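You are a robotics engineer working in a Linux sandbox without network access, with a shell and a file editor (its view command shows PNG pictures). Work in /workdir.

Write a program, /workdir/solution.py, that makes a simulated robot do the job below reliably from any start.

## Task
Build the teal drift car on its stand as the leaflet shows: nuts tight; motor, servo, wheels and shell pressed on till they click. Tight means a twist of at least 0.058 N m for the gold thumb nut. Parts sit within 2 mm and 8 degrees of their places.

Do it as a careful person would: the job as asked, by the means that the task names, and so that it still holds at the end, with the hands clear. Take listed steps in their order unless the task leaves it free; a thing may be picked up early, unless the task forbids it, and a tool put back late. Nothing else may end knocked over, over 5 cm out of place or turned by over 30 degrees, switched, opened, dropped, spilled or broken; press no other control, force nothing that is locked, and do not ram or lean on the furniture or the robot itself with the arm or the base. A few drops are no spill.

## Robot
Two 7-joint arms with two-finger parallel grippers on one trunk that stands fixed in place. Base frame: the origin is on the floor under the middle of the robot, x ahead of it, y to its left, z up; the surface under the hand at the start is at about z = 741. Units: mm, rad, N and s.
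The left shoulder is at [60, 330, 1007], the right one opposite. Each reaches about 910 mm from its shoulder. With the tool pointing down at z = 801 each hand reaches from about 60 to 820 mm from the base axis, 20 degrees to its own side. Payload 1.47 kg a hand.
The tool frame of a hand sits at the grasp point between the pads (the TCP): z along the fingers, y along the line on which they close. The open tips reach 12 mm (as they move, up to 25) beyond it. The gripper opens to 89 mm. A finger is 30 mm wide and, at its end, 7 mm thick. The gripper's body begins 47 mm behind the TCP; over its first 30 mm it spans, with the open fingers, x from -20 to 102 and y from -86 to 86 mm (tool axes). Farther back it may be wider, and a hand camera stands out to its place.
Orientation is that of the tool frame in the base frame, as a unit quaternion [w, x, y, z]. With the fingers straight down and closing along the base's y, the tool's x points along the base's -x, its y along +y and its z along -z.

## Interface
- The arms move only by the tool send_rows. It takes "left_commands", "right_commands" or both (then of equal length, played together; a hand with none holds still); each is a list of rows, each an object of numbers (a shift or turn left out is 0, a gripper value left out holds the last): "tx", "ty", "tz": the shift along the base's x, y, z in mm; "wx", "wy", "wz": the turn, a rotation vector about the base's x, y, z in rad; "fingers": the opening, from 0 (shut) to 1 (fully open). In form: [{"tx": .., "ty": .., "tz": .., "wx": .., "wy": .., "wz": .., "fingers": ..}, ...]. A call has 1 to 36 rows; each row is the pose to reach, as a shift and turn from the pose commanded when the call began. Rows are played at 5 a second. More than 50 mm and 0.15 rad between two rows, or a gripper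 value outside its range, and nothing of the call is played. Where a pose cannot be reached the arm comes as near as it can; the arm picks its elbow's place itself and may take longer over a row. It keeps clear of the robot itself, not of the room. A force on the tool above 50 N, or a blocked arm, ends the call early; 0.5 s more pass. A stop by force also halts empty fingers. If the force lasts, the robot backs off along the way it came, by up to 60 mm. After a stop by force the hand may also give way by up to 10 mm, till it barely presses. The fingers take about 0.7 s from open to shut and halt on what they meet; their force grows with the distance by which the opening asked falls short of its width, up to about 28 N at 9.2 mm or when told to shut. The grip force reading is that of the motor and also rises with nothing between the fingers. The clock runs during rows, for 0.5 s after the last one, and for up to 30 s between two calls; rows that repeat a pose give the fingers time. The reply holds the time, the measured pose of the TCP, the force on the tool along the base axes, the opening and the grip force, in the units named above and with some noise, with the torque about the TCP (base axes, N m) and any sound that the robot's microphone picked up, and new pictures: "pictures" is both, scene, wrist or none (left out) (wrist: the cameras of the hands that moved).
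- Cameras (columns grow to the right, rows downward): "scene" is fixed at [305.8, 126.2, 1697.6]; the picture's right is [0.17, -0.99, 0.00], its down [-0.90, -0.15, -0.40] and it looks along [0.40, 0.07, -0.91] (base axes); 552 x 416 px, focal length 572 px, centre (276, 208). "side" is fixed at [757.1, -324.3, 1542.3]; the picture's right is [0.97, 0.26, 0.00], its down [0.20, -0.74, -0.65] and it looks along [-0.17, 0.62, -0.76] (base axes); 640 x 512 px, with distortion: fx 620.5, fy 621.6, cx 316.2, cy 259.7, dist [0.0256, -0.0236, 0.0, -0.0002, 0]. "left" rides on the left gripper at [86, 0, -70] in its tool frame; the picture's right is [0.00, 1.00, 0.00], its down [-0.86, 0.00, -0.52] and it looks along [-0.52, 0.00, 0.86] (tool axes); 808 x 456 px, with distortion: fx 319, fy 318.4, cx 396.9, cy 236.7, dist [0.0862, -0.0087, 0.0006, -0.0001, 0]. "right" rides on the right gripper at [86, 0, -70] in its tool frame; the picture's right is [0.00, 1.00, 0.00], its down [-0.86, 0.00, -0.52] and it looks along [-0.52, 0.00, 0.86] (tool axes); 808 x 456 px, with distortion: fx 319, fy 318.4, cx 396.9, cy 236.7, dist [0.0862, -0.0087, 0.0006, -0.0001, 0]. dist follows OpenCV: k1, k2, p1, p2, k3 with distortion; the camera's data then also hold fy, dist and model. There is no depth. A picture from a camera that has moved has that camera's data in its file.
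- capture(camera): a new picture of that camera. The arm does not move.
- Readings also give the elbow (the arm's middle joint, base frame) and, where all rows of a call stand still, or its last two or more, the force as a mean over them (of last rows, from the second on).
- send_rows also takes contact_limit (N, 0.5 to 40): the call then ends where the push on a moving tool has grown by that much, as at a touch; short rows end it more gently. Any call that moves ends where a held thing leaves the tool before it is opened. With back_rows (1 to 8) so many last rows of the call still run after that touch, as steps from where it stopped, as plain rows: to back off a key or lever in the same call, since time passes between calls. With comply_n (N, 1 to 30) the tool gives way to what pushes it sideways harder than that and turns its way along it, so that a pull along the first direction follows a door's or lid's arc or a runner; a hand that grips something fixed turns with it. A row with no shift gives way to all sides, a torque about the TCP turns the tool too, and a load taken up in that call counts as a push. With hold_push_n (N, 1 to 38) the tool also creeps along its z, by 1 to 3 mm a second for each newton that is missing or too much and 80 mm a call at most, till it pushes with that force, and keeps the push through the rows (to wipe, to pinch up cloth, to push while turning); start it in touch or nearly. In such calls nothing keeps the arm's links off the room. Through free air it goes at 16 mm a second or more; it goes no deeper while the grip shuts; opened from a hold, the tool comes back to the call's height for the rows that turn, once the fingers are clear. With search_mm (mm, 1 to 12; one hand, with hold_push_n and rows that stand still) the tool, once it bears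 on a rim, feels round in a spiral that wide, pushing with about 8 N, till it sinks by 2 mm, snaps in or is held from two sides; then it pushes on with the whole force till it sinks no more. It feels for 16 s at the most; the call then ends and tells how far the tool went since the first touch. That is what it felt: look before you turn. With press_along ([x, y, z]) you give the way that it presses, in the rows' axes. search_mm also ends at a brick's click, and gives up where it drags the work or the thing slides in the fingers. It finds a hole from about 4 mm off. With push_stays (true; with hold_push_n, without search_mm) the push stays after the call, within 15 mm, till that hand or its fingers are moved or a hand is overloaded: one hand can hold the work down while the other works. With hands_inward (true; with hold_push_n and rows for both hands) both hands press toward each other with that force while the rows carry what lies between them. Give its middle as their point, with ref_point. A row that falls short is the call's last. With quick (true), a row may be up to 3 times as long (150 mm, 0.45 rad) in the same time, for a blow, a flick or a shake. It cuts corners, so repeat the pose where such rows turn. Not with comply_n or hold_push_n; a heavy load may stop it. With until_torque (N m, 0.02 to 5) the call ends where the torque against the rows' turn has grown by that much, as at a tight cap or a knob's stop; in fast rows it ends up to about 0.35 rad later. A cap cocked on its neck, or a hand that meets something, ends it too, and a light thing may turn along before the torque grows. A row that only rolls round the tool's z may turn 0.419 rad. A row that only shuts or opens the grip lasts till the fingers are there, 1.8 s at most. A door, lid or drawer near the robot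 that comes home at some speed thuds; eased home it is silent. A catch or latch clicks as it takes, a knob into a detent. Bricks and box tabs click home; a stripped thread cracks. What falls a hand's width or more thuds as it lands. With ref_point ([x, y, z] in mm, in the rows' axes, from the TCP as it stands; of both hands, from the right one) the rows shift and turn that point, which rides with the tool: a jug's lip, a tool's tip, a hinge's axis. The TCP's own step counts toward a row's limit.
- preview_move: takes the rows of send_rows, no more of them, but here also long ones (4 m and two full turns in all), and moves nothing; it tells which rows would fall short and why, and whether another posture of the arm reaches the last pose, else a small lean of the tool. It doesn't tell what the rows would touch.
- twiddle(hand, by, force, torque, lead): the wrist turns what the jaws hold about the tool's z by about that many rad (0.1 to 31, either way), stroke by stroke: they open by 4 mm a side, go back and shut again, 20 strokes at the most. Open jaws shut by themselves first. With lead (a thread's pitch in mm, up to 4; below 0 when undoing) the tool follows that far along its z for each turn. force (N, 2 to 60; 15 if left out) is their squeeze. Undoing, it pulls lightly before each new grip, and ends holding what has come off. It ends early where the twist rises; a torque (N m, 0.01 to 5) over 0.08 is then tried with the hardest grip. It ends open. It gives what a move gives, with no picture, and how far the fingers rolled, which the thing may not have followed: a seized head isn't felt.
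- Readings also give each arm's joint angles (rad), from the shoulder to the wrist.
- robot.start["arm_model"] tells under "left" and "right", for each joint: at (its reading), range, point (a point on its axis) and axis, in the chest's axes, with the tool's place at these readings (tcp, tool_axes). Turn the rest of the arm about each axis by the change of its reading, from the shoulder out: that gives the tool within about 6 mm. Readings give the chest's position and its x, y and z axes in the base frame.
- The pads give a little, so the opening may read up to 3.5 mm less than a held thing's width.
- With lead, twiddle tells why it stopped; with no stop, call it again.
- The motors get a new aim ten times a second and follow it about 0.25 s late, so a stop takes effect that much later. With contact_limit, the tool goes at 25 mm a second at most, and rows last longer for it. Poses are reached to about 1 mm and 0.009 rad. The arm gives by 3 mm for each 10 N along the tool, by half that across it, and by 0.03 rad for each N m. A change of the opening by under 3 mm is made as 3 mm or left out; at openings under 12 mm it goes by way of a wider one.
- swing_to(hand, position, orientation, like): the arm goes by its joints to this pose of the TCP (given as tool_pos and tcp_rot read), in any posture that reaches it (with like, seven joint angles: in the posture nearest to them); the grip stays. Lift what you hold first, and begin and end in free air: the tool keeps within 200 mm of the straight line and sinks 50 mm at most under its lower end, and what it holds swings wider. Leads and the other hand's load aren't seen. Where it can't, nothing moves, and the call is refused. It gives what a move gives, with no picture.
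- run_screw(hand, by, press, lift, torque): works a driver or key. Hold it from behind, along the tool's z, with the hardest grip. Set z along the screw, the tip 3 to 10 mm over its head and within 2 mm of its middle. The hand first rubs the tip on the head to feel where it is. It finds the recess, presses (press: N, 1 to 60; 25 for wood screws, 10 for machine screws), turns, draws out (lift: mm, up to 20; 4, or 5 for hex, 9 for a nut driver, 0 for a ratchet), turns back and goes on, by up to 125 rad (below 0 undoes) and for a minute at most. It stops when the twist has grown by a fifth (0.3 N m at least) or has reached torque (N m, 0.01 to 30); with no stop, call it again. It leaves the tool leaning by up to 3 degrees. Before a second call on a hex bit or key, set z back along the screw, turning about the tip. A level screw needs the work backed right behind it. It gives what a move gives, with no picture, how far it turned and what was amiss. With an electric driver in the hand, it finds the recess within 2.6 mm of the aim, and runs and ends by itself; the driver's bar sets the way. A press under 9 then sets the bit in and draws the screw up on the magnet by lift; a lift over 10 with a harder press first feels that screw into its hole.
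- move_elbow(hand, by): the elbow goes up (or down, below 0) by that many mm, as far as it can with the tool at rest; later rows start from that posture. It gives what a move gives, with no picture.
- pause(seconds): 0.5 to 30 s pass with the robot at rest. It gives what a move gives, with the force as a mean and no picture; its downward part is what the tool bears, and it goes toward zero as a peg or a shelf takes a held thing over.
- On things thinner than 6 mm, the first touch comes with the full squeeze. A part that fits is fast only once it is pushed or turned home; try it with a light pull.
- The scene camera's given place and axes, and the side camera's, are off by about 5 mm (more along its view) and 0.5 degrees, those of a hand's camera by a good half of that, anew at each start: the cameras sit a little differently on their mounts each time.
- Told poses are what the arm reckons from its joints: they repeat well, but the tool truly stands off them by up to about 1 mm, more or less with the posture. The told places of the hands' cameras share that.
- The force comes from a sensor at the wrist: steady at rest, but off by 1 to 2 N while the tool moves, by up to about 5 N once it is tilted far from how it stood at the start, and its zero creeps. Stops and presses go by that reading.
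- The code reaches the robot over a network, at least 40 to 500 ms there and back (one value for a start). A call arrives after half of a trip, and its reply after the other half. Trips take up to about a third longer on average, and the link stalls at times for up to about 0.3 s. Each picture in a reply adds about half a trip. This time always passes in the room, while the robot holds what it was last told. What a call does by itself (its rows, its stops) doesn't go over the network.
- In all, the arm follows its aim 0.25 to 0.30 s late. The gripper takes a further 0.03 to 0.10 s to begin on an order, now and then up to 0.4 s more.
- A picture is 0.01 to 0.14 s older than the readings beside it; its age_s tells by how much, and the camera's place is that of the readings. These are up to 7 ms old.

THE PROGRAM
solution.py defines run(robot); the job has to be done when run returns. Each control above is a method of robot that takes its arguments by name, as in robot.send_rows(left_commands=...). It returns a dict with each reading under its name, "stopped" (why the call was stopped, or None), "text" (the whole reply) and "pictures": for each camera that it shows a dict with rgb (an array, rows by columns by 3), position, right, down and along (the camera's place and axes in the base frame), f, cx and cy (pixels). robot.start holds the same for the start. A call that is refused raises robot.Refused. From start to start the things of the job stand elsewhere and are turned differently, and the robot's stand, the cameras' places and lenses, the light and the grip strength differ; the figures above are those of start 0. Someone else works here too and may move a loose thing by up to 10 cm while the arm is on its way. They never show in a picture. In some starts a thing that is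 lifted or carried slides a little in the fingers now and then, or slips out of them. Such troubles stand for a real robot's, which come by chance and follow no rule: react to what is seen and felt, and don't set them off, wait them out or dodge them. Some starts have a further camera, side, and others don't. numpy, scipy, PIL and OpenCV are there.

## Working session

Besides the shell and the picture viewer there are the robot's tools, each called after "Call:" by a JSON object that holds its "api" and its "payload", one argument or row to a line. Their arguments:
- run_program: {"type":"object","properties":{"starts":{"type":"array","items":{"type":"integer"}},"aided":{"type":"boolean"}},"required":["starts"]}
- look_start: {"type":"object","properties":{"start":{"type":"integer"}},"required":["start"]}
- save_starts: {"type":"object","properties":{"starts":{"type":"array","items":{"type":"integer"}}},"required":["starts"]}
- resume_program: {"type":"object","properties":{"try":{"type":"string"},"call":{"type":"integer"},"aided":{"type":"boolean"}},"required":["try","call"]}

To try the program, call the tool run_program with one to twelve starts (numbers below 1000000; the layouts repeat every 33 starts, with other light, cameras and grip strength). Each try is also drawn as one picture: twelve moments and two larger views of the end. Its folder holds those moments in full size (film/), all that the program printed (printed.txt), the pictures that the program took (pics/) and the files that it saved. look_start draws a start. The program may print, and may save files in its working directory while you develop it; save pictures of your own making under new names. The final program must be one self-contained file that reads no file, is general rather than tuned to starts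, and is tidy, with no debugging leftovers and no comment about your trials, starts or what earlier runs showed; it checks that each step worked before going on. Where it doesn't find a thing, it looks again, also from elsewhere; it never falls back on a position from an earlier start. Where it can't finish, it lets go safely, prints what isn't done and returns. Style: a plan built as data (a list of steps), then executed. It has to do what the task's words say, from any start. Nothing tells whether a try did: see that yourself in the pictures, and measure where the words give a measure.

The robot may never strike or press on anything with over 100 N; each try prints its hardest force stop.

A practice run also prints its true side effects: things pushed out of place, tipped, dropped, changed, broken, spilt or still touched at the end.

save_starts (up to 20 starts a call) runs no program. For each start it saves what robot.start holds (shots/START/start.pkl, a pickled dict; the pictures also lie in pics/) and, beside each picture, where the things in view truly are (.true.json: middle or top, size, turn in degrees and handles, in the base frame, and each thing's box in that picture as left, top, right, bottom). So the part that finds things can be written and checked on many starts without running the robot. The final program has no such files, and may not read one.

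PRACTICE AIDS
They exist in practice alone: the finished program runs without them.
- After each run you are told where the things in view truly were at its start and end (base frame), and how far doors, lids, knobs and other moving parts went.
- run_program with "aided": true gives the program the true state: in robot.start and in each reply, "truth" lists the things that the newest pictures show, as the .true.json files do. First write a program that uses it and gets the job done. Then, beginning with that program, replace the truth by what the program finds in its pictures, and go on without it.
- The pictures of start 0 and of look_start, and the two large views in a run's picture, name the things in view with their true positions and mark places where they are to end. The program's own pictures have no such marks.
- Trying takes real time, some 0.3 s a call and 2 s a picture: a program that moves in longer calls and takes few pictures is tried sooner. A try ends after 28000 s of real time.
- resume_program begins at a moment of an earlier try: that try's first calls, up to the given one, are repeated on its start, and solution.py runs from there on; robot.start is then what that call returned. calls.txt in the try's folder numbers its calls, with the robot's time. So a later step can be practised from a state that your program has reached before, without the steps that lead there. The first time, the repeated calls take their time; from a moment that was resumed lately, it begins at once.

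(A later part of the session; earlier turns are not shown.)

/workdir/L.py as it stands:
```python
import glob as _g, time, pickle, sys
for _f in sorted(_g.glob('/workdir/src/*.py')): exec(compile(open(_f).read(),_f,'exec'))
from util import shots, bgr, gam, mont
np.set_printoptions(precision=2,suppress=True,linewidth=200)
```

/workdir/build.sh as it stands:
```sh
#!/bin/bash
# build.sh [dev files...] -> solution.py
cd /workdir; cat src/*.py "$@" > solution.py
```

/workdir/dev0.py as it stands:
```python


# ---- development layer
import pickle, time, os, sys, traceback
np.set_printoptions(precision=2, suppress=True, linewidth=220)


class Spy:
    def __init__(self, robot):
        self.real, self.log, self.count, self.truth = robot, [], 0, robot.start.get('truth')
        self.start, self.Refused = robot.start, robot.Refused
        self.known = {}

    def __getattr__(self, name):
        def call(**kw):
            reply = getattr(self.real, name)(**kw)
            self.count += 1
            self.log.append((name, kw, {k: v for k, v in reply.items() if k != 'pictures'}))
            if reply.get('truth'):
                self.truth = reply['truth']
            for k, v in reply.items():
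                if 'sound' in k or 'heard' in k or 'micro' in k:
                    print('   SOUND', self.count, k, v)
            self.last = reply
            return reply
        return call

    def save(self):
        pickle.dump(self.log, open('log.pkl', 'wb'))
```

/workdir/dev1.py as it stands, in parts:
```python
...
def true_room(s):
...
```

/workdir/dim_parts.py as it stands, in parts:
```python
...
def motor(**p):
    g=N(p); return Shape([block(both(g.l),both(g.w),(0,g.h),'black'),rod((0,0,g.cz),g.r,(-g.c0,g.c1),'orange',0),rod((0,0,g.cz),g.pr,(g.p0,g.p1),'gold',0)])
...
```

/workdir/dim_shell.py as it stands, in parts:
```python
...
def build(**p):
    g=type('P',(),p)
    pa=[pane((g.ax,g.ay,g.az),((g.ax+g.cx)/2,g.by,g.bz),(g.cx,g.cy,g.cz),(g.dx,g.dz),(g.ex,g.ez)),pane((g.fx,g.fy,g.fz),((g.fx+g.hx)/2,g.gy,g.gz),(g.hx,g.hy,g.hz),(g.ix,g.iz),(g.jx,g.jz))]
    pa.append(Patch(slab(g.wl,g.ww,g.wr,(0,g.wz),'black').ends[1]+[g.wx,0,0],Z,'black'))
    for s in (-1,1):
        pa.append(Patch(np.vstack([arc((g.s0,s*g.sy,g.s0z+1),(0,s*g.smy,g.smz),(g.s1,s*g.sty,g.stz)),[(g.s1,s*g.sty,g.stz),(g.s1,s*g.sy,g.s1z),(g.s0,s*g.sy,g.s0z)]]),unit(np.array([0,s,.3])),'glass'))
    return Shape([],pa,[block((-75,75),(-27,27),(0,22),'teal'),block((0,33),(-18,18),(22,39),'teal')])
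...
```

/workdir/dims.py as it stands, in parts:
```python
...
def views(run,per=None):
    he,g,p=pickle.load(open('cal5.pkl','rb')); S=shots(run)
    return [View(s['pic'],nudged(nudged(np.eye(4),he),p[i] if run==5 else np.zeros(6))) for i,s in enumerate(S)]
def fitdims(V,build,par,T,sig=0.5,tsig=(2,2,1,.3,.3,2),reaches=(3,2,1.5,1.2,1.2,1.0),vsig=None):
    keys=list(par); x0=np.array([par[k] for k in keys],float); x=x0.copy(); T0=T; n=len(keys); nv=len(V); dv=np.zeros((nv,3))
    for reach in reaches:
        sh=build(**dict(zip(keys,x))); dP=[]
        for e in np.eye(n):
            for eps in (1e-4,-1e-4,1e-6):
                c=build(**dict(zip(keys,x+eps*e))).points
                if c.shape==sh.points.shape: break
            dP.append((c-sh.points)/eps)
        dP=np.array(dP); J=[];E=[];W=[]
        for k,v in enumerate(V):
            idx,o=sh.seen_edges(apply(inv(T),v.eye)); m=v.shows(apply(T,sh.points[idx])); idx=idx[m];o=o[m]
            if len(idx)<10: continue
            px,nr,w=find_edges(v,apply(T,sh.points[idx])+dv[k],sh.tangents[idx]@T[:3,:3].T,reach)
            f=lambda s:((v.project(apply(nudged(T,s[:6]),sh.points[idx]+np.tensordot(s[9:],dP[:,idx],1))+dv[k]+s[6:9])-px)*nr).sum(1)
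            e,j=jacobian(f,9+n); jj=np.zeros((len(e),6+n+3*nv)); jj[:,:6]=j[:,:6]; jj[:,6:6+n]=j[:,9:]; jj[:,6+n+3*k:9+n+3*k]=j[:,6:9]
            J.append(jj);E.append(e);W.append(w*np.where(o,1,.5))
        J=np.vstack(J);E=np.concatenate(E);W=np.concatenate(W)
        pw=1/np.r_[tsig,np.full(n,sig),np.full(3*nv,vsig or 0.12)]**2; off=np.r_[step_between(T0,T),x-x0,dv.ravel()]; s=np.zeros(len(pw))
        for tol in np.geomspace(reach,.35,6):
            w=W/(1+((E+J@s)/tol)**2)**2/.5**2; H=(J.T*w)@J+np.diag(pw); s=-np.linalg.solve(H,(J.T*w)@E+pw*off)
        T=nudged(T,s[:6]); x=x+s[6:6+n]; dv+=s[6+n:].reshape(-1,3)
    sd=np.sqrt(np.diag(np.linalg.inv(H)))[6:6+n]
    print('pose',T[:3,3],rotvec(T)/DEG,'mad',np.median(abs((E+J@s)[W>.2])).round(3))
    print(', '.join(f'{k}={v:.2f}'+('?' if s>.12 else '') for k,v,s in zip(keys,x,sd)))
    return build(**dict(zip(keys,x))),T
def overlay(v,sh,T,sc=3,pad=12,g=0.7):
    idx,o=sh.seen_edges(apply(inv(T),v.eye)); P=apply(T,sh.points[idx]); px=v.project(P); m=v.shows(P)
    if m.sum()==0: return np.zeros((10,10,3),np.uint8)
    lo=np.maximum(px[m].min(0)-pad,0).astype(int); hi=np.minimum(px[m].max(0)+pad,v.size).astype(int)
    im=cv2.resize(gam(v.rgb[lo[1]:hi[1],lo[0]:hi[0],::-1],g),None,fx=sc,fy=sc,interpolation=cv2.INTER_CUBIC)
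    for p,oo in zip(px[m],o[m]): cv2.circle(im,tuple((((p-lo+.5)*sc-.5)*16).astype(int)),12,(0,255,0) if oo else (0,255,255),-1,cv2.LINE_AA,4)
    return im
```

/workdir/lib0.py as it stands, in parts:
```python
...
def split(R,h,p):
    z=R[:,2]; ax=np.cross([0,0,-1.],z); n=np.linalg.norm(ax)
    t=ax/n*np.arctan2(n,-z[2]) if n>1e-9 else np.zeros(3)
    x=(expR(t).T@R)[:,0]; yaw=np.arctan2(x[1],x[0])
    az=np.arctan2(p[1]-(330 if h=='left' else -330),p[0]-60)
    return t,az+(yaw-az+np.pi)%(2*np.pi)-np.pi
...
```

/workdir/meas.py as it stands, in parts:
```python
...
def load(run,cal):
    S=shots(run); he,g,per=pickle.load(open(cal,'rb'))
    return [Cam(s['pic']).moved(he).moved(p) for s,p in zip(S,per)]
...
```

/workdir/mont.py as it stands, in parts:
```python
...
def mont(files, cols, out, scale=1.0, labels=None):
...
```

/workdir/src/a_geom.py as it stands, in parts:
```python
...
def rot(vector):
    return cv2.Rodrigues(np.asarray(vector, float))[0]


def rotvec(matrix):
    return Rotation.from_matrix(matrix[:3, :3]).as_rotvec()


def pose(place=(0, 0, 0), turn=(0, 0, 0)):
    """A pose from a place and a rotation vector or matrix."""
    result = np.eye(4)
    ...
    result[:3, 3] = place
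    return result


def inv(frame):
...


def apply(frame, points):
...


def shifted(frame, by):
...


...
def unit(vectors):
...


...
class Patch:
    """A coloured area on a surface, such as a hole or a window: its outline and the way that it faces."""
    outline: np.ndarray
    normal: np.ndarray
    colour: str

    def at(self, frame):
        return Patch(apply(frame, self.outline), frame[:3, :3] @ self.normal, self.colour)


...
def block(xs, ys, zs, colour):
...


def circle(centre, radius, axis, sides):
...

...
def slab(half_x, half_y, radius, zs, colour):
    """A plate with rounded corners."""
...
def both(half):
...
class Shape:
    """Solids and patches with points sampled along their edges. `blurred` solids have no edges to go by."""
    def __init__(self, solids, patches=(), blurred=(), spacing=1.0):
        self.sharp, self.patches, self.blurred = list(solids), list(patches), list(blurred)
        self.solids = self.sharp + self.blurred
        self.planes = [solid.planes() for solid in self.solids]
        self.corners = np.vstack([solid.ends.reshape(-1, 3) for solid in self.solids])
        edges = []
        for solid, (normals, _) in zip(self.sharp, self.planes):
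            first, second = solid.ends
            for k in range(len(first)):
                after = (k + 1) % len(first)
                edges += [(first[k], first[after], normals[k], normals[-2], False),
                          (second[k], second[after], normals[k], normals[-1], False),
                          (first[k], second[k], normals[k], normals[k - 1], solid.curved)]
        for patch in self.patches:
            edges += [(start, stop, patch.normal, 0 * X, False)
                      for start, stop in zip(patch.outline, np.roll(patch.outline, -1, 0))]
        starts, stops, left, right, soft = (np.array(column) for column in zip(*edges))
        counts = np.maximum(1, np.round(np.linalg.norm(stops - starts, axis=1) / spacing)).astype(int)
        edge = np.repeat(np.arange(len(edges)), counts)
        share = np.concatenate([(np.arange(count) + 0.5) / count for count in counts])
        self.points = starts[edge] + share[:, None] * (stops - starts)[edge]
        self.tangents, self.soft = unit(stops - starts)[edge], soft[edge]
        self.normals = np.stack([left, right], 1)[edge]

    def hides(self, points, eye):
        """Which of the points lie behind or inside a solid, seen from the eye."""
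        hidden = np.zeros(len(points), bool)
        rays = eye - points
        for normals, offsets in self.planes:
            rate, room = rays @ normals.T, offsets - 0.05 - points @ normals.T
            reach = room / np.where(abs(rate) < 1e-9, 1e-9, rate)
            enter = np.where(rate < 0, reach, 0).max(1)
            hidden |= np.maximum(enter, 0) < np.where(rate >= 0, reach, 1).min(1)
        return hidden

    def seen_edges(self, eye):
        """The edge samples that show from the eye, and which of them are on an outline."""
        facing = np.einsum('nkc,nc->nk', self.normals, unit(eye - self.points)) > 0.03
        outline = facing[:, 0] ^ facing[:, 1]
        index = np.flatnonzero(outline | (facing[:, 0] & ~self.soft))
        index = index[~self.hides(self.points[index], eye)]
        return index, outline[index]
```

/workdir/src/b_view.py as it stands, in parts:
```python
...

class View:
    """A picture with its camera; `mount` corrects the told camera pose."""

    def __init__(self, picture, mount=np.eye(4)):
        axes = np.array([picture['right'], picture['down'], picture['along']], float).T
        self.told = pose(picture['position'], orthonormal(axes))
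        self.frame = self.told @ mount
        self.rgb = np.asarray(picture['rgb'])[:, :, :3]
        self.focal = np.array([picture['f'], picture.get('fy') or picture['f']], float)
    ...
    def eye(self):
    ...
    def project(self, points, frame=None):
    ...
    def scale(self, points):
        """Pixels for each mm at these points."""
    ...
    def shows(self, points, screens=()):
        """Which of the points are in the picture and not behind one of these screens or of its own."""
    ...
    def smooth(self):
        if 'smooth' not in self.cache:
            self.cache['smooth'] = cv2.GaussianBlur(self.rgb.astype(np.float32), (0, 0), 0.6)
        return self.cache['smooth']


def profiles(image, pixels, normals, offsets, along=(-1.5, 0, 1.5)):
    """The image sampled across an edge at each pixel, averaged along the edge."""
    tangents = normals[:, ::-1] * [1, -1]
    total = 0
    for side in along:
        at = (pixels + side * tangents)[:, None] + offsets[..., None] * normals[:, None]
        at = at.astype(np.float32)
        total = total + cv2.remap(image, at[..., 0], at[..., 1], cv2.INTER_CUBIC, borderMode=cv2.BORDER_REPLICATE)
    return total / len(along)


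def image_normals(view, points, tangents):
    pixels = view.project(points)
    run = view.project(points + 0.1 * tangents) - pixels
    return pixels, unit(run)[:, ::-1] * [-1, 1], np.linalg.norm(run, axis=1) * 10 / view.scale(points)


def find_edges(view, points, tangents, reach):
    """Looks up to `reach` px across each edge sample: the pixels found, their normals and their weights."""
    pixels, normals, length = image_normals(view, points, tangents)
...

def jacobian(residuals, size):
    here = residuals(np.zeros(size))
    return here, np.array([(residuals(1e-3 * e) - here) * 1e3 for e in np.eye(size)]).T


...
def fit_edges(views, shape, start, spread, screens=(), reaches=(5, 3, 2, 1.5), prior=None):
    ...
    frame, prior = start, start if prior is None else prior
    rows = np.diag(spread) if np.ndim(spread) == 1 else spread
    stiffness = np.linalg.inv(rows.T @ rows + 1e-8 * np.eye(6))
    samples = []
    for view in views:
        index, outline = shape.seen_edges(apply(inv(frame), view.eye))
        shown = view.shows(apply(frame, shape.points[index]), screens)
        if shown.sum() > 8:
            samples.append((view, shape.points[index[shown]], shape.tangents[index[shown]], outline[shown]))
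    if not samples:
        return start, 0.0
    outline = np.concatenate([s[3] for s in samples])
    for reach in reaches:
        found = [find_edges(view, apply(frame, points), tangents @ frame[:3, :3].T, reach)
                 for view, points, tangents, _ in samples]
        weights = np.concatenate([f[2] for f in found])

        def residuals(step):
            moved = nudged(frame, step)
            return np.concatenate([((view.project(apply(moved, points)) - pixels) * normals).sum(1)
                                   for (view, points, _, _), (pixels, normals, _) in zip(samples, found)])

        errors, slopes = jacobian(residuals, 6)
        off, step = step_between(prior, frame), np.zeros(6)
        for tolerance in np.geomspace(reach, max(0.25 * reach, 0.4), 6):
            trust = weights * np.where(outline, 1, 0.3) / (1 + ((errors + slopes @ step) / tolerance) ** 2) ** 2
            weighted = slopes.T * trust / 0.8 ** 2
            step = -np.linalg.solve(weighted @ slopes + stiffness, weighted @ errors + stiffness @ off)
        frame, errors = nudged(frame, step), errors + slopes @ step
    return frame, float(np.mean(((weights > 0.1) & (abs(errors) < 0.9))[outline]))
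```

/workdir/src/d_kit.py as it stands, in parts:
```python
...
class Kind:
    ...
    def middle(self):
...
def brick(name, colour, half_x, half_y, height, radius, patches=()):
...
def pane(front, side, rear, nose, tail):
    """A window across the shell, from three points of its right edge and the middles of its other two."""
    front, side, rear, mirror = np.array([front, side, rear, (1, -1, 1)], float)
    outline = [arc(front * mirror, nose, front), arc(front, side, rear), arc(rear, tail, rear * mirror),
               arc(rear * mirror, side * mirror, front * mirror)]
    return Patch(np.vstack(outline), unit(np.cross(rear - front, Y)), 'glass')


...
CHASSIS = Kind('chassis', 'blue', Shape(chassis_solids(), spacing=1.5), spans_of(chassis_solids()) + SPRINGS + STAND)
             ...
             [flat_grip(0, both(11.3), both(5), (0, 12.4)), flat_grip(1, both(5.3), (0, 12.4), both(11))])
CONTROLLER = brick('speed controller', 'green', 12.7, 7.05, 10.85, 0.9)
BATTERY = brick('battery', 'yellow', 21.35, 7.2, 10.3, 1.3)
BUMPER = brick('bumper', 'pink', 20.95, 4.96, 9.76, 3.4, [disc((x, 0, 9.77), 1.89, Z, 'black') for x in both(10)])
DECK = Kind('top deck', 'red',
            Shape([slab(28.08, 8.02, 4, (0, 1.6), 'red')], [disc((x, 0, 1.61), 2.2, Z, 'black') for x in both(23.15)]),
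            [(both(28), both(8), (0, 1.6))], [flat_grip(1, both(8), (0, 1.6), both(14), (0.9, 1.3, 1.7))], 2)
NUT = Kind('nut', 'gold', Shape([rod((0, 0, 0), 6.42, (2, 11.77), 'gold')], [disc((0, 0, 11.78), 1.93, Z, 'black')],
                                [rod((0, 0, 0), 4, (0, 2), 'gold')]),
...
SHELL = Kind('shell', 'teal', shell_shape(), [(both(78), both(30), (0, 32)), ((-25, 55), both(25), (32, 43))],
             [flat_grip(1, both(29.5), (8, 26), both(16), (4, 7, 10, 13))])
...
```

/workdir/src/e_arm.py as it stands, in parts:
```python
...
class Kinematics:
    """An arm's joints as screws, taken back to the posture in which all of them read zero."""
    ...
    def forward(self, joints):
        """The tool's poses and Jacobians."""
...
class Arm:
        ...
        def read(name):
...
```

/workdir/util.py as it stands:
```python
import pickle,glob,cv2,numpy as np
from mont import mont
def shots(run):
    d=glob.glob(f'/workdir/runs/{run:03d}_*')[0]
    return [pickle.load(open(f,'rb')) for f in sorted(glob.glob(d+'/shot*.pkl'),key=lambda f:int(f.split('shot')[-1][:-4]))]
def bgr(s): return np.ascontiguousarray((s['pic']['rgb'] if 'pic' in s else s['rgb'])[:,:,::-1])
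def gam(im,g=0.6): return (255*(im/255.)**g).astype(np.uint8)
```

```bash
cd /workdir && cat > dv.py <<'EOF'
exec(open('L.py').read())
KINDS={k.name:k for k in list(globals().values()) if isinstance(k,Kind)}
def rdir(run): return _g.glob(f'/workdir/runs/{run:03d}_*')[0] if isinstance(run,int) else run
def loadv(f):
    d=pickle.load(open(f,'rb')); v=View.__new__(View); v.__dict__.update(d); v.size=np.array(v.rgb.shape[1::-1]); v.cache={}; v.screens=[]; v.file=f; return v
def kept(run): return [loadv(f) for f in sorted(_g.glob(rdir(run)+'/view*.pkl'))]
def over(v,items,sc=3,pad=14,g=0.7,around=None,dots=True):
    L=[]
    for sh,T in items:
        idx,o=sh.seen_edges(apply(inv(T),v.eye)); P=apply(T,sh.points[idx]); m=v.shows(P); L.append((v.project(P)[m],o[m]))
    px=L[0][0] if around is None else v.project(around)
    if len(px)==0: return np.zeros((10,10,3),np.uint8)
    lo=np.maximum(px.min(0)-pad,0).astype(int); hi=np.minimum(px.max(0)+pad,v.size).astype(int)
    im=cv2.resize(gam(v.rgb[lo[1]:hi[1],lo[0]:hi[0],::-1],g),None,fx=sc,fy=sc,interpolation=cv2.INTER_CUBIC)
    for k,(px,oo) in enumerate(L if dots else []):
        for p,o in zip(px,oo): cv2.circle(im,tuple((((p-lo+.5)*sc-.5)*16).astype(int)),10,((0,255,0) if o else (0,255,255)) if k==0 else (255,0,255),-1,cv2.LINE_AA,4)
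    return im
def sheet(V,cols=4,sc=3,pad=14,out='v/m.png',car=False,dots=True):
    mont([over(v,[(KINDS[v.kind].shape,v.at)]+([(CHASSIS.shape,v.car)] if car and hasattr(v,'car') else []),sc,pad,dots=dots) for v in V],cols,out,labels=[v.file[-7:-4]+' '+v.tag for v in V])
def log(run): return pickle.load(open(rdir(run)+'/log.pkl','rb'))
EOF
python3 -c "
exec(open('dv.py').read())
L=log(11)
keys=set(k for l in L for k in l[2]); print(keys)
for i,l in enumerate(L):
    t=l[2].get('text','')
    if any(w in t for w in ('click','sound','hear','slid','slip')): print(i+1,[x for x in t.split('\n') if any(w in x for w in ('click','sound','hear','slid','slip'))])
V=kept(11); sheet([v for v in V if getattr(v,'kind','') in ('speed controller','battery') and v.tag!='hover'],4,3)
"
```

```text
{'text', 'left_tool_pos', 'right_wrist_force', 'right_grip_force', 'left_mean force', 'chest position', 'left_wrist_force', 'taken', 'right_joint angles', 'stopped in row 4 (left hand)', 'left_elbow', 'right_tcp_rot', 'stopped in row 6 (left hand)', 'time_s', 'stopped in row 3 (left hand)', 'right_tool_pos', 'left_tcp_rot', 'right_elbow', 'chest axes', 'left_joint angles', 'truth', "left joints allow a turn about the tool's z of", 'stopped', 'right_mean force', 'left_gripper_width', 'right_gripper_width', 'stopped in row 5 (left hand)', 'right_ft_torque', 'left_grip_force', 'left_ft_torque'}
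```

View /workdir/v/m.png

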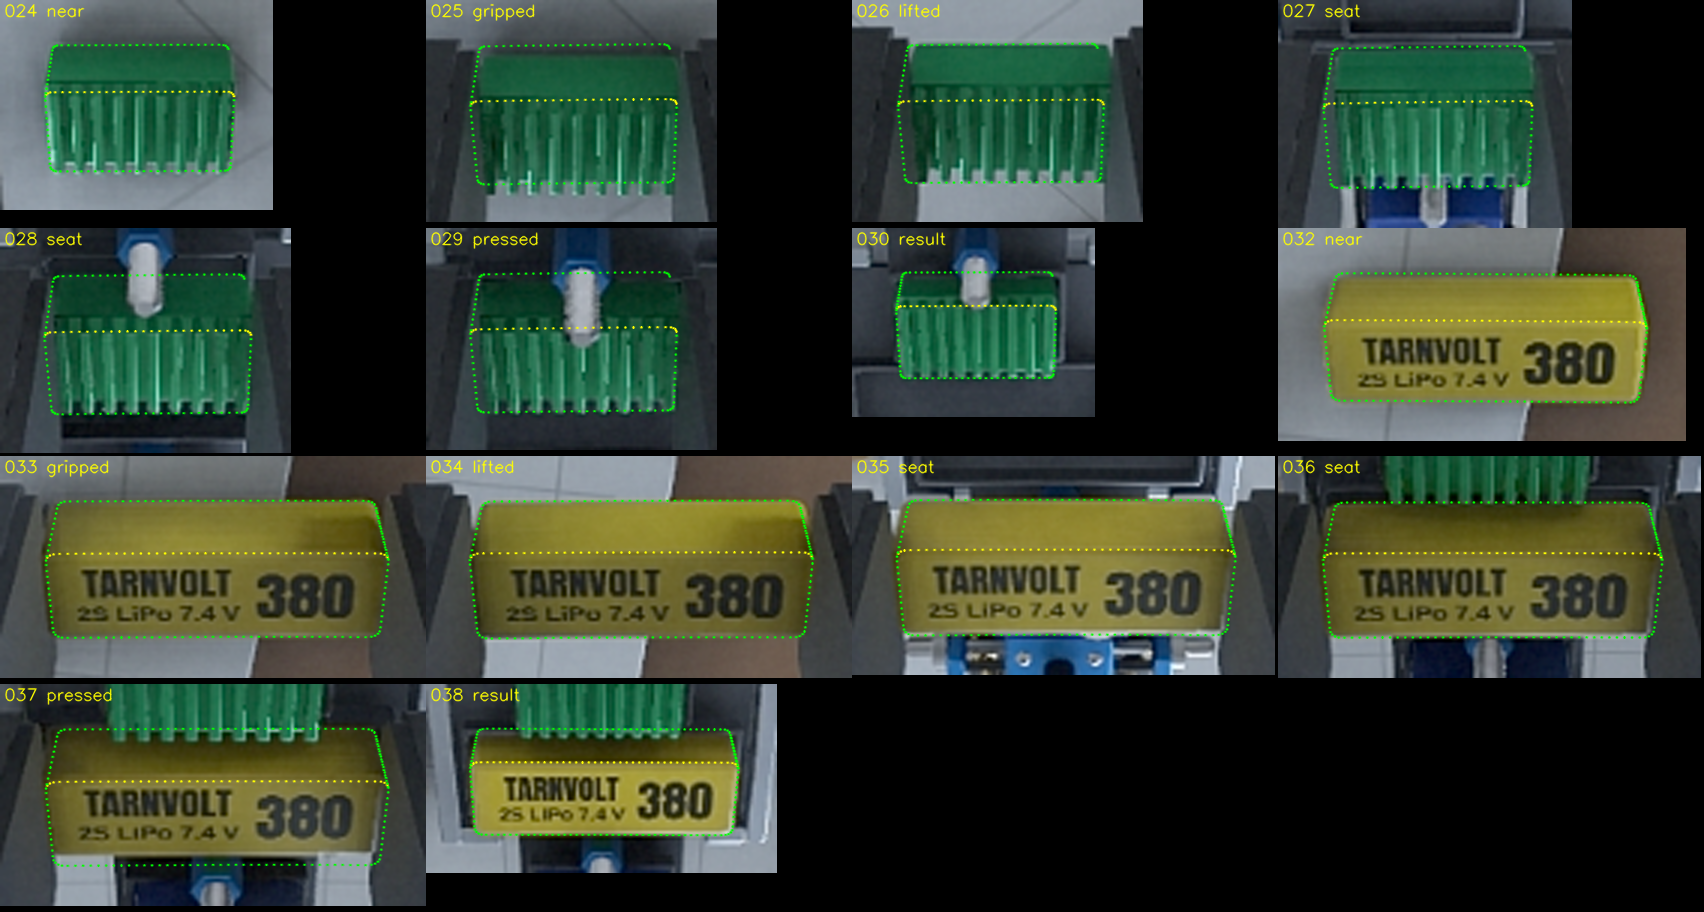

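```bash
cd /workdir && cat > stiff.py <<'EOF'
exec(open('dv.py').read())
def samples(run, model):
    L=log(run); aim=None; out=[]
    for name,kw,r in L:
        if 'left_tool_pos' not in r: continue
        T=pose(r['left_tool_pos'],Rotation.from_quat(np.roll(r['left_tcp_rot'],-1)).as_matrix())
        if name=='swing_to' and kw['hand']=='left': aim=pose(kw['position'],Rotation.from_quat(np.roll(kw['orientation'],-1)).as_matrix())
        elif name=='send_rows' and 'left_commands' in kw and aim is not None:
            row=kw['left_commands'][-1]; aim=pose(aim[:3,3]+[row[k] for k in ('tx','ty','tz')],rot([row[k] for k in ('wx','wy','wz')])@aim[:3,:3])
            if r['stopped']: aim=T
            if 'hold_push_n' in kw: aim=None; continue
        else: continue
        if aim is None: continue
        F=np.array(r['left_wrist_force']); 
        if np.linalg.norm(F)>2.5: out.append((np.array(r['left_joint angles']),T,np.r_[F,1000*np.array(r['left_ft_torque'])],np.r_[T[:3,3]-aim[:3,3],rotvec(T[:3,:3]@aim[:3,:3].T)]))
    return out
st=pickle.load(open('shots/9/start.pkl','rb')); K=Kinematics(st['arm_model']['left'],np.array([0,0,1007.]))
S=sum([samples(int(r),K) for r in sys.argv[1:]],[])
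A=[];B=[]
for q,T,w,d in S:
    J=K.forward(q[None])[1][0]; z=T[:3,2]; tau=J.T@w
    cols=[J[:,i]*tau[i]*1e-6 for i in range(7)]+[np.r_[z*(z@w[:3]),0,0,0],np.r_[w[:3]-z*(z@w[:3]),0,0,0],np.r_[0,0,0,w[3:]*1e-6]]
    W=np.r_[1,1,1,100,100,100]
    A.append(np.array(cols).T*W[:,None]);B.append(d*W)
A=np.array(A);B=np.array(B)
from scipy.optimize import nnls
for name,M in (('all',np.eye(10)),('cart',np.eye(10)[:,7:]),('one+cart',np.c_[np.r_[np.ones(7),0,0,0],np.eye(10)[:,7:]]),('groups',np.c_[np.r_[1,1,0,0,0,0,0,0,0,0],np.r_[0,0,1,1,0,0,0,0,0,0],np.r_[0,0,0,0,1,1,1,0,0,0],np.eye(10)[:,7:]])):
    x,res=nnls((A@M).reshape(-1,M.shape[1]),B.ravel()); E=A@M@x-B; print(name,x,np.sqrt((E**2).mean(0)))
for (q,T,w,d),e in list(zip(S,E))[:30]: print(w[:3],w[3:]/1000,d*np.r_[1,1,1,100,100,100],e)
EOF
python3 stiff.py 11; python3 -c "
exec(open('dv.py').read())
L=log(11)
print([l[2] for l in L if 'taken' in l[2]][0]['text'])"
```

```text
all [0.   0.6  0.92 1.11 7.9  4.06 0.   0.36 0.   0.12] [0.45 0.54 0.46 0.34 0.34 0.42]
cart [ 1.04  0.8  87.47] [1.46 0.77 1.23 0.54 1.25 0.71]
one+cart [ 1.06  0.21  0.18 21.79] [0.52 0.71 0.47 0.37 0.45 0.49]
groups [0.55 1.03 4.43 0.4  0.   0.  ] [0.46 0.56 0.46 0.36 0.33 0.43]
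[1.  0.2 3.5] [0.01 0.1  0.  ] [ 1.05 -0.5   3.09 -0.4  -1.17  0.06] [ 0.14  0.39  0.22  0.28  0.64 -0.05]
[ 1.4 -0.3  6.4] [ 0.01  0.01 -0.02] [ 2.21 -0.7   6.09 -0.38 -1.04 -0.22] [-0.02 -0.07  0.14  0.07  0.02  0.17]
[ 4.  -0.8  8.3] [-0.03 -0.01 -0.04] [ 3.65 -1.29  9.13 -0.17 -1.64 -0.19] [ 0.1   0.11 -0.39 -0.32 -0.01  0.12]
[ 5.8 -1.5 11.2] [-0.01 -0.04 -0.06] [ 5.01 -1.69 12.32 -0.56 -3.05 -0.42] [ 0.19 -0.14 -0.34 -0.16  0.74  0.29]
[ 6.1 -1.2 14.8] [ 0.   -0.04 -0.04] [ 6.7  -2.21 15.36 -0.55 -2.88 -0.61] [-0.39  0.26 -0.06 -0.28  0.08  0.5 ]
[ 8.8 -2.4 16.2] [ 0.02 -0.09 -0.09] [ 7.99 -2.62 17.77 -0.87 -3.6  -0.02] [-0.21 -0.13 -0.36 -0.17  0.19 -0.18]
[0.9 0.1 3. ] [-0.02  0.02 -0.01] [ 1.01 -0.6   2.35  0.01 -0.06 -0.29] [ 0.24  0.41  0.25 -0.14 -0.37  0.31]
[ 1.2 -0.4  6.4] [-0.05  0.04  0.  ] [ 2.21 -1.21  4.58 -0.77 -0.83 -1.  ] [ 0.09  0.35  0.84  0.46 -0.    1.01]
[ 2.  -0.5  8.2] [-0.06  0.01 -0.01] [ 3.63 -1.81  6.93 -0.35 -0.74 -0.6 ] [-0.4   0.73  0.17 -0.06 -0.4   0.61]
[ 4.3 -1.6  9.9] [-0.08 -0.05  0.01] [ 4.81 -2.21  9.34 -0.73 -1.65 -0.6 ] [-0.    0.38 -0.05  0.09 -0.08  0.61]
[ 4.7 -1.6 12.7] [-0.07 -0.06  0.02] [ 6.34 -2.82 11.7  -0.72 -1.57 -0.6 ] [-0.53  0.75 -0.11 -0.03 -0.5   0.62]
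[ 6.9 -2.5 15.5] [-0.09 -0.02  0.04] [ 8.2  -3.44 15.09 -1.18 -2.32 -0.39] [-0.68  0.66 -0.62  0.19 -0.36  0.44]
[2.7 0.  2.4] [-0.03 -0.06  0.02] [ 1.49 -0.27  2.35  0.25 -0.79 -0.52] [ 0.49  0.25  0.46 -0.4   0.09  0.57]
[4.2 0.2 5.6] [-0.08 -0.1   0.05] [ 3.08 -0.14  4.73  0.03 -1.28 -0.21] [ 0.57  0.05  1.18 -0.32 -0.01  0.31]
[ 5.6 -0.7  6.9] [-0.13 -0.15  0.07] [ 4.47 -0.5   7.29 -0.15 -2.41 -0.01] [ 0.18 -0.27  0.23 -0.34  0.74  0.11]
[ 9.2 -1.7  5.9] [-0.08 -0.2   0.09] [ 5.48 -0.69  7.14  0.08 -2.15  0.39] [ 0.52 -0.31  0.7  -0.68  0.   -0.28]
[10.8 -1.9  7.5] [-0.11 -0.25  0.14] [ 6.88 -1.16  9.72 -0.1  -2.67  0.18] [ 0.35 -0.01 -0.02 -0.63  0.08 -0.03]
[12.5 -2.4 11.3] [-0.16 -0.28  0.07] [ 8.87 -1.86 13.73 -0.37 -3.48  0.38] [ 0.22  0.04 -0.36 -0.59  0.2  -0.26]
[ 1.5 -1.7  3.3] [-0.04 -0.03 -0.05] [ 1.12 -0.28  2.3   0.04 -0.65  0.4 ] [ 0.41 -1.13  1.   -0.37  0.03 -0.48]
[ 5.  -2.2  3.8] [-0.04 -0.15 -0.13] [ 2.24 -0.67  4.85 -0.35 -1.18 -0.  ] [ 1.18 -0.88  0.03 -0.12 -0.11 -0.11]
[ 5.  -2.8  7. ] [-0.1  -0.17 -0.07] [ 3.68 -1.17  7.3  -0.13 -1.91 -0.2 ] [ 0.65 -1.16  0.25 -0.55  0.26  0.12]
[ 5.  -2.7  9. ] [-0.07 -0.2  -0.04] [ 4.98 -1.85  9.52 -0.31 -2.23  0.2 ] [-0.03 -0.57 -0.36 -0.43  0.37 -0.26]
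[ 6.6 -3.5 13.2] [-0.12 -0.18 -0.03] [ 7.01 -2.69 12.98 -0.78 -2.41 -0.  ] [-0.19 -0.57  0.07 -0.24 -0.13 -0.05]
[ 3.5 -1.6  1. ] [ 0.   -0.08 -0.04] [ 1.28 -1.07  1.38  0.23 -0.77  0.8 ] [ 0.72  0.14  0.62 -0.51  0.05 -0.84]
[ 5.5 -2.1  1.3] [-0.05 -0.12 -0.06] [ 2.47 -1.61  2.37 -0.16 -1.66  0.59] [ 0.63  0.38  0.53 -0.26  0.57 -0.64]
[ 6.8 -3.1  2.4] [-0.07 -0.14 -0.07] [ 3.99 -2.16  4.14  0.05 -1.75  0.39] [ 0.03  0.25  0.1  -0.64  0.31 -0.47]
[ 8.2 -3.3  3. ] [-0.04 -0.17 -0.09] [ 5.56 -3.01  4.93 -0.54 -2.03  0.19] [-0.65  0.99  0.19 -0.12  0.3  -0.27]
[10.7 -4.5  3.9] [-0.08 -0.25 -0.12] [ 7.06 -3.73  6.77 -0.63 -2.55 -0.21] [-0.59  0.94 -0.04 -0.26  0.27  0.1 ]
taken
```

```bash
cd /workdir
cat > col.py <<'EOF'
exec(open('dv.py').read())
import os; exec(open('dev1.py').read())
def white(rgb):
    px=rgb[::4,::4].reshape(-1,3).astype(np.float32); top=px.max(1)
    m=(np.ptp(px,axis=1)<0.3*top)&(top>np.median(top))&(top<250)
    return np.median(px[m]/px[m].mean(1,keepdims=True),0), np.median(px[m].mean(1))
res={}
for s in range(33):
    st=pickle.load(open(f'shots/{s}/start.pkl','rb')); room=true_room(s)
    for cam in ('left','right'):
        v=View(st['pictures'][cam]); w,b=white(v.rgb)
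        if s<12: print(s,cam,w,b)
        hsv=cv2.cvtColor(v.rgb.astype(np.float32)/w/b,cv2.COLOR_RGB2HSV)
        for t in room.things:
            p=v.project(t.middle)
            if not(10<p[0]<798 and 10<p[1]<290): continue
            r=max(2,int(v.scale(t.middle[None])[0]*(15 if t.kind is SHELL else 5)))
            x,y=np.round(p).astype(int); q=hsv[max(y-r,0):y+r+1,max(x-r,0):x+r+1].reshape(-1,3); q=q[q[:,1]>np.percentile(q[:,1],50)]
            h=np.angle(np.exp(1j*np.radians(q[:,0])).mean(),deg=True)
            res.setdefault(t.kind.name,[]).append((h,np.median(q[:,1]),np.median(q[:,2])))
for k,r in res.items():
    r=np.array(r); 
    if k=='shell' or k=='servo': r[:,0]%=360
    print(k,len(r),*[np.percentile(r[:,i],(5,25,50,75,95)) for i in range(3)])
EOF
python3 col.py
```

```text
0 left [0.95 1.   1.05] 124.0
0 right [0.95 1.   1.05] 145.33333
1 left [0.93 1.01 1.07] 197.66667
1 right [0.96 1.   1.04] 164.66667
2 left [0.96 1.02 1.02] 118.666664
2 right [0.91 1.03 1.06] 128.0
3 left [0.94 1.01 1.05] 139.66667
3 right [0.92 1.02 1.06] 151.0
4 left [0.93 1.   1.07] 140.66667
4 right [0.94 1.   1.06] 145.66667
5 left [0.92 1.02 1.06] 124.666664
5 right [0.89 1.02 1.09] 127.0
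6 left [0.96 1.   1.03] 140.33333
6 right [0.94 1.01 1.06] 146.66667
7 left [0.94 1.02 1.04] 156.0
7 right [0.94 1.01 1.04] 142.66667
8 left [0.96 1.   1.04] 175.0
8 right [0.95 1.   1.05] 181.33333
9 left [0.92 1.   1.08] 158.33333
9 right [0.92 1.   1.08] 153.0
10 left [0.95 1.01 1.05] 123.0
10 right [0.93 1.01 1.05] 117.333336
11 left [0.89 1.02 1.09] 177.66667
11 right [0.94 1.01 1.05] 183.0
speed controller 34 [142.91 144.61 145.32 145.86 147.17] [0.78 0.83 0.87 0.9  0.95] [0.42 0.45 0.48 0.53 0.58]
motor 36 [-20.49  23.48  24.44  25.34  26.13] [0.8  0.9  0.92 0.94 0.97] [0.51 0.9  0.96 1.04 1.13]
servo 29 [223.43 224.15 224.94 225.57 227.15] [0.56 0.67 0.77 0.82 0.86] [0.67 0.76 0.87 0.96 1.15]
nut 56 [31.34 36.5  37.81 38.65 39.48] [0.54 0.6  0.62 0.65 0.72] [0.43 0.7  0.83 0.95 1.17]
wheel 205 [-161.22 -146.86 -134.34   18.3    47.13] [0.08 0.13 0.18 0.25 0.43] [0.08 0.17 0.21 0.27 0.54]
shell 40 [185.56 186.06 186.69 194.11 203.53] [0.14 0.49 0.66 0.75 0.89] [0.24 0.38 0.78 0.85 0.94]
rack 115 [19.43 30.23 31.07 31.63 32.45] [0.22 0.47 0.52 0.54 0.58] [0.27 0.46 0.54 0.61 0.68]
battery 32 [48.05 48.7  49.17 49.67 50.48] [0.75 0.8  0.83 0.86 0.91] [0.56 0.71 0.84 0.93 1.08]
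bumper 25 [-30.17 -27.73 -26.77 -25.61 -24.71] [0.63 0.63 0.64 0.65 0.67] [0.97 1.07 1.1  1.13 1.22]
top deck 7 [-6.85 -6.62 -6.52 -6.04 -5.83] [0.82 0.84 0.84 0.86 0.88] [0.91 1.   1.08 1.22 1.29]
rest 7 [-52.48  -6.69  -6.44  -5.81  -4.45] [0.39 0.82 0.83 0.86 0.88] [0.69 0.95 1.07 1.22 1.3 ]
```

```bash
cd /workdir && python3 - <<'EOF'
p='/workdir/src/a_geom.py'; s=open(p).read()
s=s.replace('"""A coloured area on a surface, such as a hole or a window: its outline and the way that it faces."""','"""A hole or a window in a surface: its outline, the way that it faces and the colour round it."""')
i=s.index('        edges = []\n'); j=s.index('    def hides(')
s=s[:i]+'''        edges = []
        for solid, (normals, _) in zip(self.sharp, self.planes):
            (first, second), paint = solid.ends, (solid.colour, solid.ends.mean((0, 1)))
            for k in range(len(first)):
                after = (k + 1) % len(first)
                edges += [(first[k], first[after], normals[k], normals[-2], False, *paint),
                          (second[k], second[after], normals[k], normals[-1], False, *paint),
                          (first[k], second[k], normals[k], normals[k - 1], solid.curved, *paint)]
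        for patch in self.patches:
            edges += [(start, stop, patch.normal, 0 * X, False, patch.colour, start + stop - patch.outline.mean(0))
                      for start, stop in zip(patch.outline, np.roll(patch.outline, -1, 0))]
        starts, stops, left, right, soft, colours, insides = (np.array(column) for column in zip(*edges))
        counts = np.maximum(1, np.round(np.linalg.norm(stops - starts, axis=1) / spacing)).astype(int)
        edge = np.repeat(np.arange(len(edges)), counts)
        share = np.concatenate([(np.arange(count) + 0.5) / count for count in counts])
        self.points = starts[edge] + share[:, None] * (stops - starts)[edge]
        self.tangents, self.soft = unit(stops - starts)[edge], soft[edge]
        self.normals = np.stack([left, right], 1)[edge]
        self.colours, self.insides = colours[edge], insides[edge]

'''+s[j:]
s=s.replace("facing = np.einsum('nkc,nc->nk', self.normals, unit(eye - self.points)) > 0.03","facing = np.einsum('nkc,nc->nk', self.normals, unit(eye - self.points))\n        facing = facing > np.where(self.normals[:, 1].any(1), 0.03, 0.3)[:, None]")
open(p,'w').write(s)

p='/workdir/src/b_view.py'; s=open(p).read()
s=s.replace('''class View:''','''PAINTS = {  # hue in degrees and how far it may stray, the least saturation, the least brightness beside the mat's
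    'red': (354, 9, 0.55, 0.12), 'orange': (24.5, 7, 0.72, 0.2), 'gold': (39, 7, 0.42, 0.2), 'tan': (31, 5, 0.35, 0.2),
    'yellow': (50, 7, 0.55, 0.15), 'green': (146, 18, 0.4, 0.1), 'teal': (187, 11, 0.4, 0.1),
    'blue': (224, 13, 0.45, 0.15), 'pink': (333, 11, 0.35, 0.15)}


class View:''')
s=s.replace('''        return self.cache['smooth']
''','''        return self.cache['smooth']

    def hsv(self):
        """Hue, saturation and brightness, taken against the grey of the mat."""
        if 'hsv' not in self.cache:
            pixels = self.smooth()[::4, ::4].reshape(-1, 3)
            top = pixels.max(1)
            grey = pixels[(np.ptp(pixels, axis=1) <= 0.3 * top) & (top >= np.median(top))]
            white = np.median(grey, axis=0) if len(grey) else np.full(3, 150, np.float32)
            self.cache['hsv'] = cv2.split(cv2.cvtColor(self.smooth() / white, cv2.COLOR_RGB2HSV))
        return self.cache['hsv']

    def match(self, colour):
        """How well each pixel has that colour, from 0 to 1."""
        if colour not in self.cache:
            hue, saturation, value = self.hsv()
            middle, stray, vivid, bright = PAINTS[colour]
            near = 2 - abs((hue - middle + 180) % 360 - 180) / (0.7 * stray)
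            self.cache[colour] = np.clip(np.minimum.reduce(
                [near, 0.5 + (saturation - vivid) / 0.2, 2 * value / bright - 1]), 0, 1)
        return self.cache[colour]
''')
i=s.index('def image_normals'); j=s.index('def jacobian')
s=s[:i]+'''def find_edges(view, shape, frame, index, outline, reach):
    """Looks up to `reach` px across these edge samples: the pixels found, their normals and their weights.

    On the outline of a painted solid, an edge counts by how much of that paint ends at it.
    """
    points = apply(frame, shape.points[index])
    pixels = view.project(points)
    run = view.project(points + 0.1 * shape.tangents[index] @ frame[:3, :3].T) - pixels
    normals = unit(run)[:, ::-1] * [-1, 1]
    normals *= np.where(((view.project(apply(frame, shape.insides[index])) - pixels) * normals).sum(1) > 0, -1, 1)[:, None]
    offsets = np.arange(-np.ceil(reach) - 1.5, np.ceil(reach) + 1.6, 0.5)
    colours = profiles(view.smooth(), pixels, normals, offsets)
    change = np.linalg.norm(colours[:, 2:] - colours[:, :-2], axis=2)
    middle, level, offsets = change[:, 1:-1], cv2.blur(colours.max(2), (5, 1))[:, 2:-2], offsets[2:-2]
    strength = middle / np.sqrt(level + 15)
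    worth = ((middle >= change[:, :-2]) & (middle > change[:, 2:])).astype(float)
    for colour in set(shape.colours[index]) & set(PAINTS):
        rows = np.flatnonzero(outline & (shape.colours[index] == colour))
        if len(rows):
            inside, outside = (profiles(view.match(colour), pixels[rows], normals[rows], offsets + side)
                               for side in (-1.8, 1.8))
            worth[rows] *= np.clip(0.1 + 1.5 * (inside - outside), 0.1, 1)
    best = (np.sqrt(strength) * worth * np.exp(-0.5 * (offsets / (0.7 * reach)) ** 2)).argmax(1)
    rows = np.arange(len(points))
    before, peak, after = (change[rows, best + k] for k in range(3))
    found = offsets[best] + 0.25 * (before - after) / np.minimum(before - 2 * peak + after, -1e-6)
    weights = np.clip(strength[rows, best] - 0.25, 0, 1) * worth[rows, best] * (abs(found) <= reach)
    weights *= np.linalg.norm(run, axis=1) > 0.025 * view.scale(points)
    return pixels + np.clip(found, -reach, reach)[:, None] * normals, normals, weights


'''+s[j:]
s=s.replace('''            samples.append((view, shape.points[index[shown]], shape.tangents[index[shown]], outline[shown]))''','''            samples.append((view, index[shown], outline[shown]))''')
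s=s.replace("outline = np.concatenate([s[3] for s in samples])","outline = np.concatenate([sample[2] for sample in samples])")
s=s.replace('''        found = [find_edges(view, apply(frame, points), tangents @ frame[:3, :3].T, reach)
                 for view, points, tangents, _ in samples]''','''        found = [find_edges(view, shape, frame, *sample, reach) for view, *sample in samples]''')
s=s.replace('''((view.project(apply(moved, points)) - pixels) * normals).sum(1)
                                   for (view, points, _, _), (pixels, normals, _) in zip(samples, found)])''','''((view.project(apply(moved, shape.points[index])) - pixels) * normals).sum(1)
                                   for (view, index, _), (pixels, normals, _) in zip(samples, found)])''')
s=s.replace("(weights > 0.1) & (abs(errors) < 0.9)","(weights > 0.12) & (abs(errors) < 0.9)")
open(p,'w').write(s)

p='/workdir/src/d_kit.py'; s=open(p).read()
s=s.replace("unit(np.cross(rear - front, Y)), 'glass')","unit(np.cross(rear - front, Y)), 'teal')")
s=s.replace("1.89, Z, 'black')","1.89, Z, 'pink')").replace("2.2, Z, 'black')","2.2, Z, 'red')").replace("1.93, Z, 'black')","1.93, Z, 'black')")
s=s.replace("""CONTROLLER = brick('speed controller', 'green', 12.7, 7.05, 10.85, 0.9)""","""CONTROLLER = replace(brick('speed controller', 'green', 12.7, 7.05, 10.85, 0.9),
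                     shape=Shape([slab(12.7, 7.05, 0.9, (0, 7.6), 'green')]
                                 + [block((x - 0.5, x + 0.5), both(7), (7.6, 10.85), 'green') for x in np.linspace(-11.6, 11.6, 8)]))""")
open(p,'w').write(s)
EOF
python3 -c "
exec(open('dv.py').read())
V=kept(11); W=[v for v in V if v.tag in ('gripped','lifted','near') and v.kind=='speed controller']
mont([over(v,[(CONTROLLER.shape,v.at)],7,dots=False) for v in W],3,'v/m.png')
"
```

```text
(no output)
```

View /workdir/v/m.png

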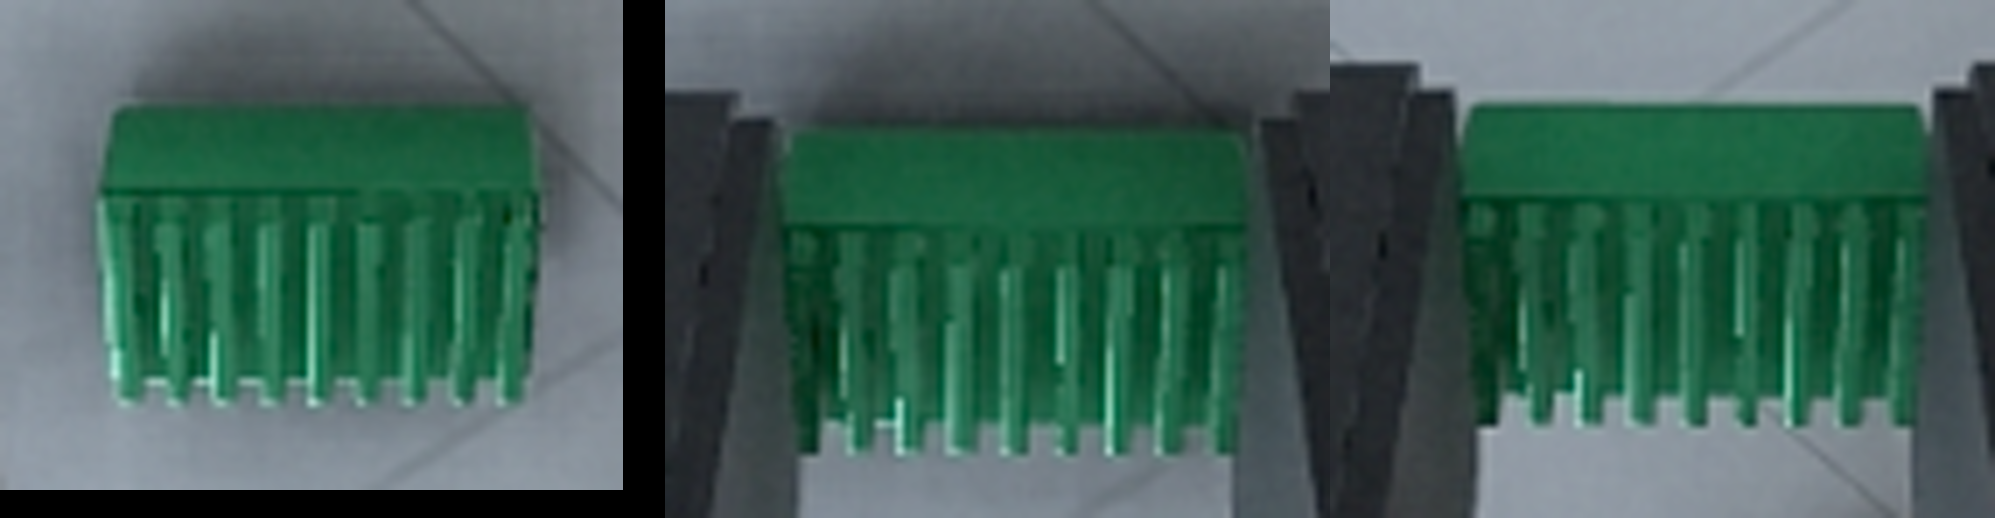

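```bash
cd /workdir && python3 - <<'EOF'
p='/workdir/dims.py'; s=open(p).read()
s=s.replace("px,nr,w=find_edges(v,apply(T,sh.points[idx])+dv[k],sh.tangents[idx]@T[:3,:3].T,reach)","px,nr,w=find_edges(v,sh,shifted(T,dv[k]),idx,o,reach)").replace("exec(open('L.py').read())","exec(open('dv.py').read())")
open(p,'w').write(s)
EOF
cat > t.py <<'EOF'
exec(open('dims.py').read())
V=kept(11); W=[v for v in V if v.tag in ('hover','near') and v.kind=='speed controller']+views(6)[7:9]
def build(a,b,h): return Shape([slab(a,b,0.9,(0,h),'green')],[],[block((x-.6,x+.6),both(6.8),(h,10.85),'green') for x in np.linspace(-11.2,11.2,9)])
sh,T=fitdims(W,build,dict(a=12.7,b=7.05,h=8.5),W[1].at,sig=1,tsig=(1,1,.1,.2,.2,1))
mont([overlay(v,sh,T,6) for v in W],4,'v/m.png')
EOF
python3 t.py
```

```text
pose [702.11 272.45 742.22] [ -0.01  -0.01 -41.06] mad 0.227
a=12.91, b=7.06, h=8.86?
```

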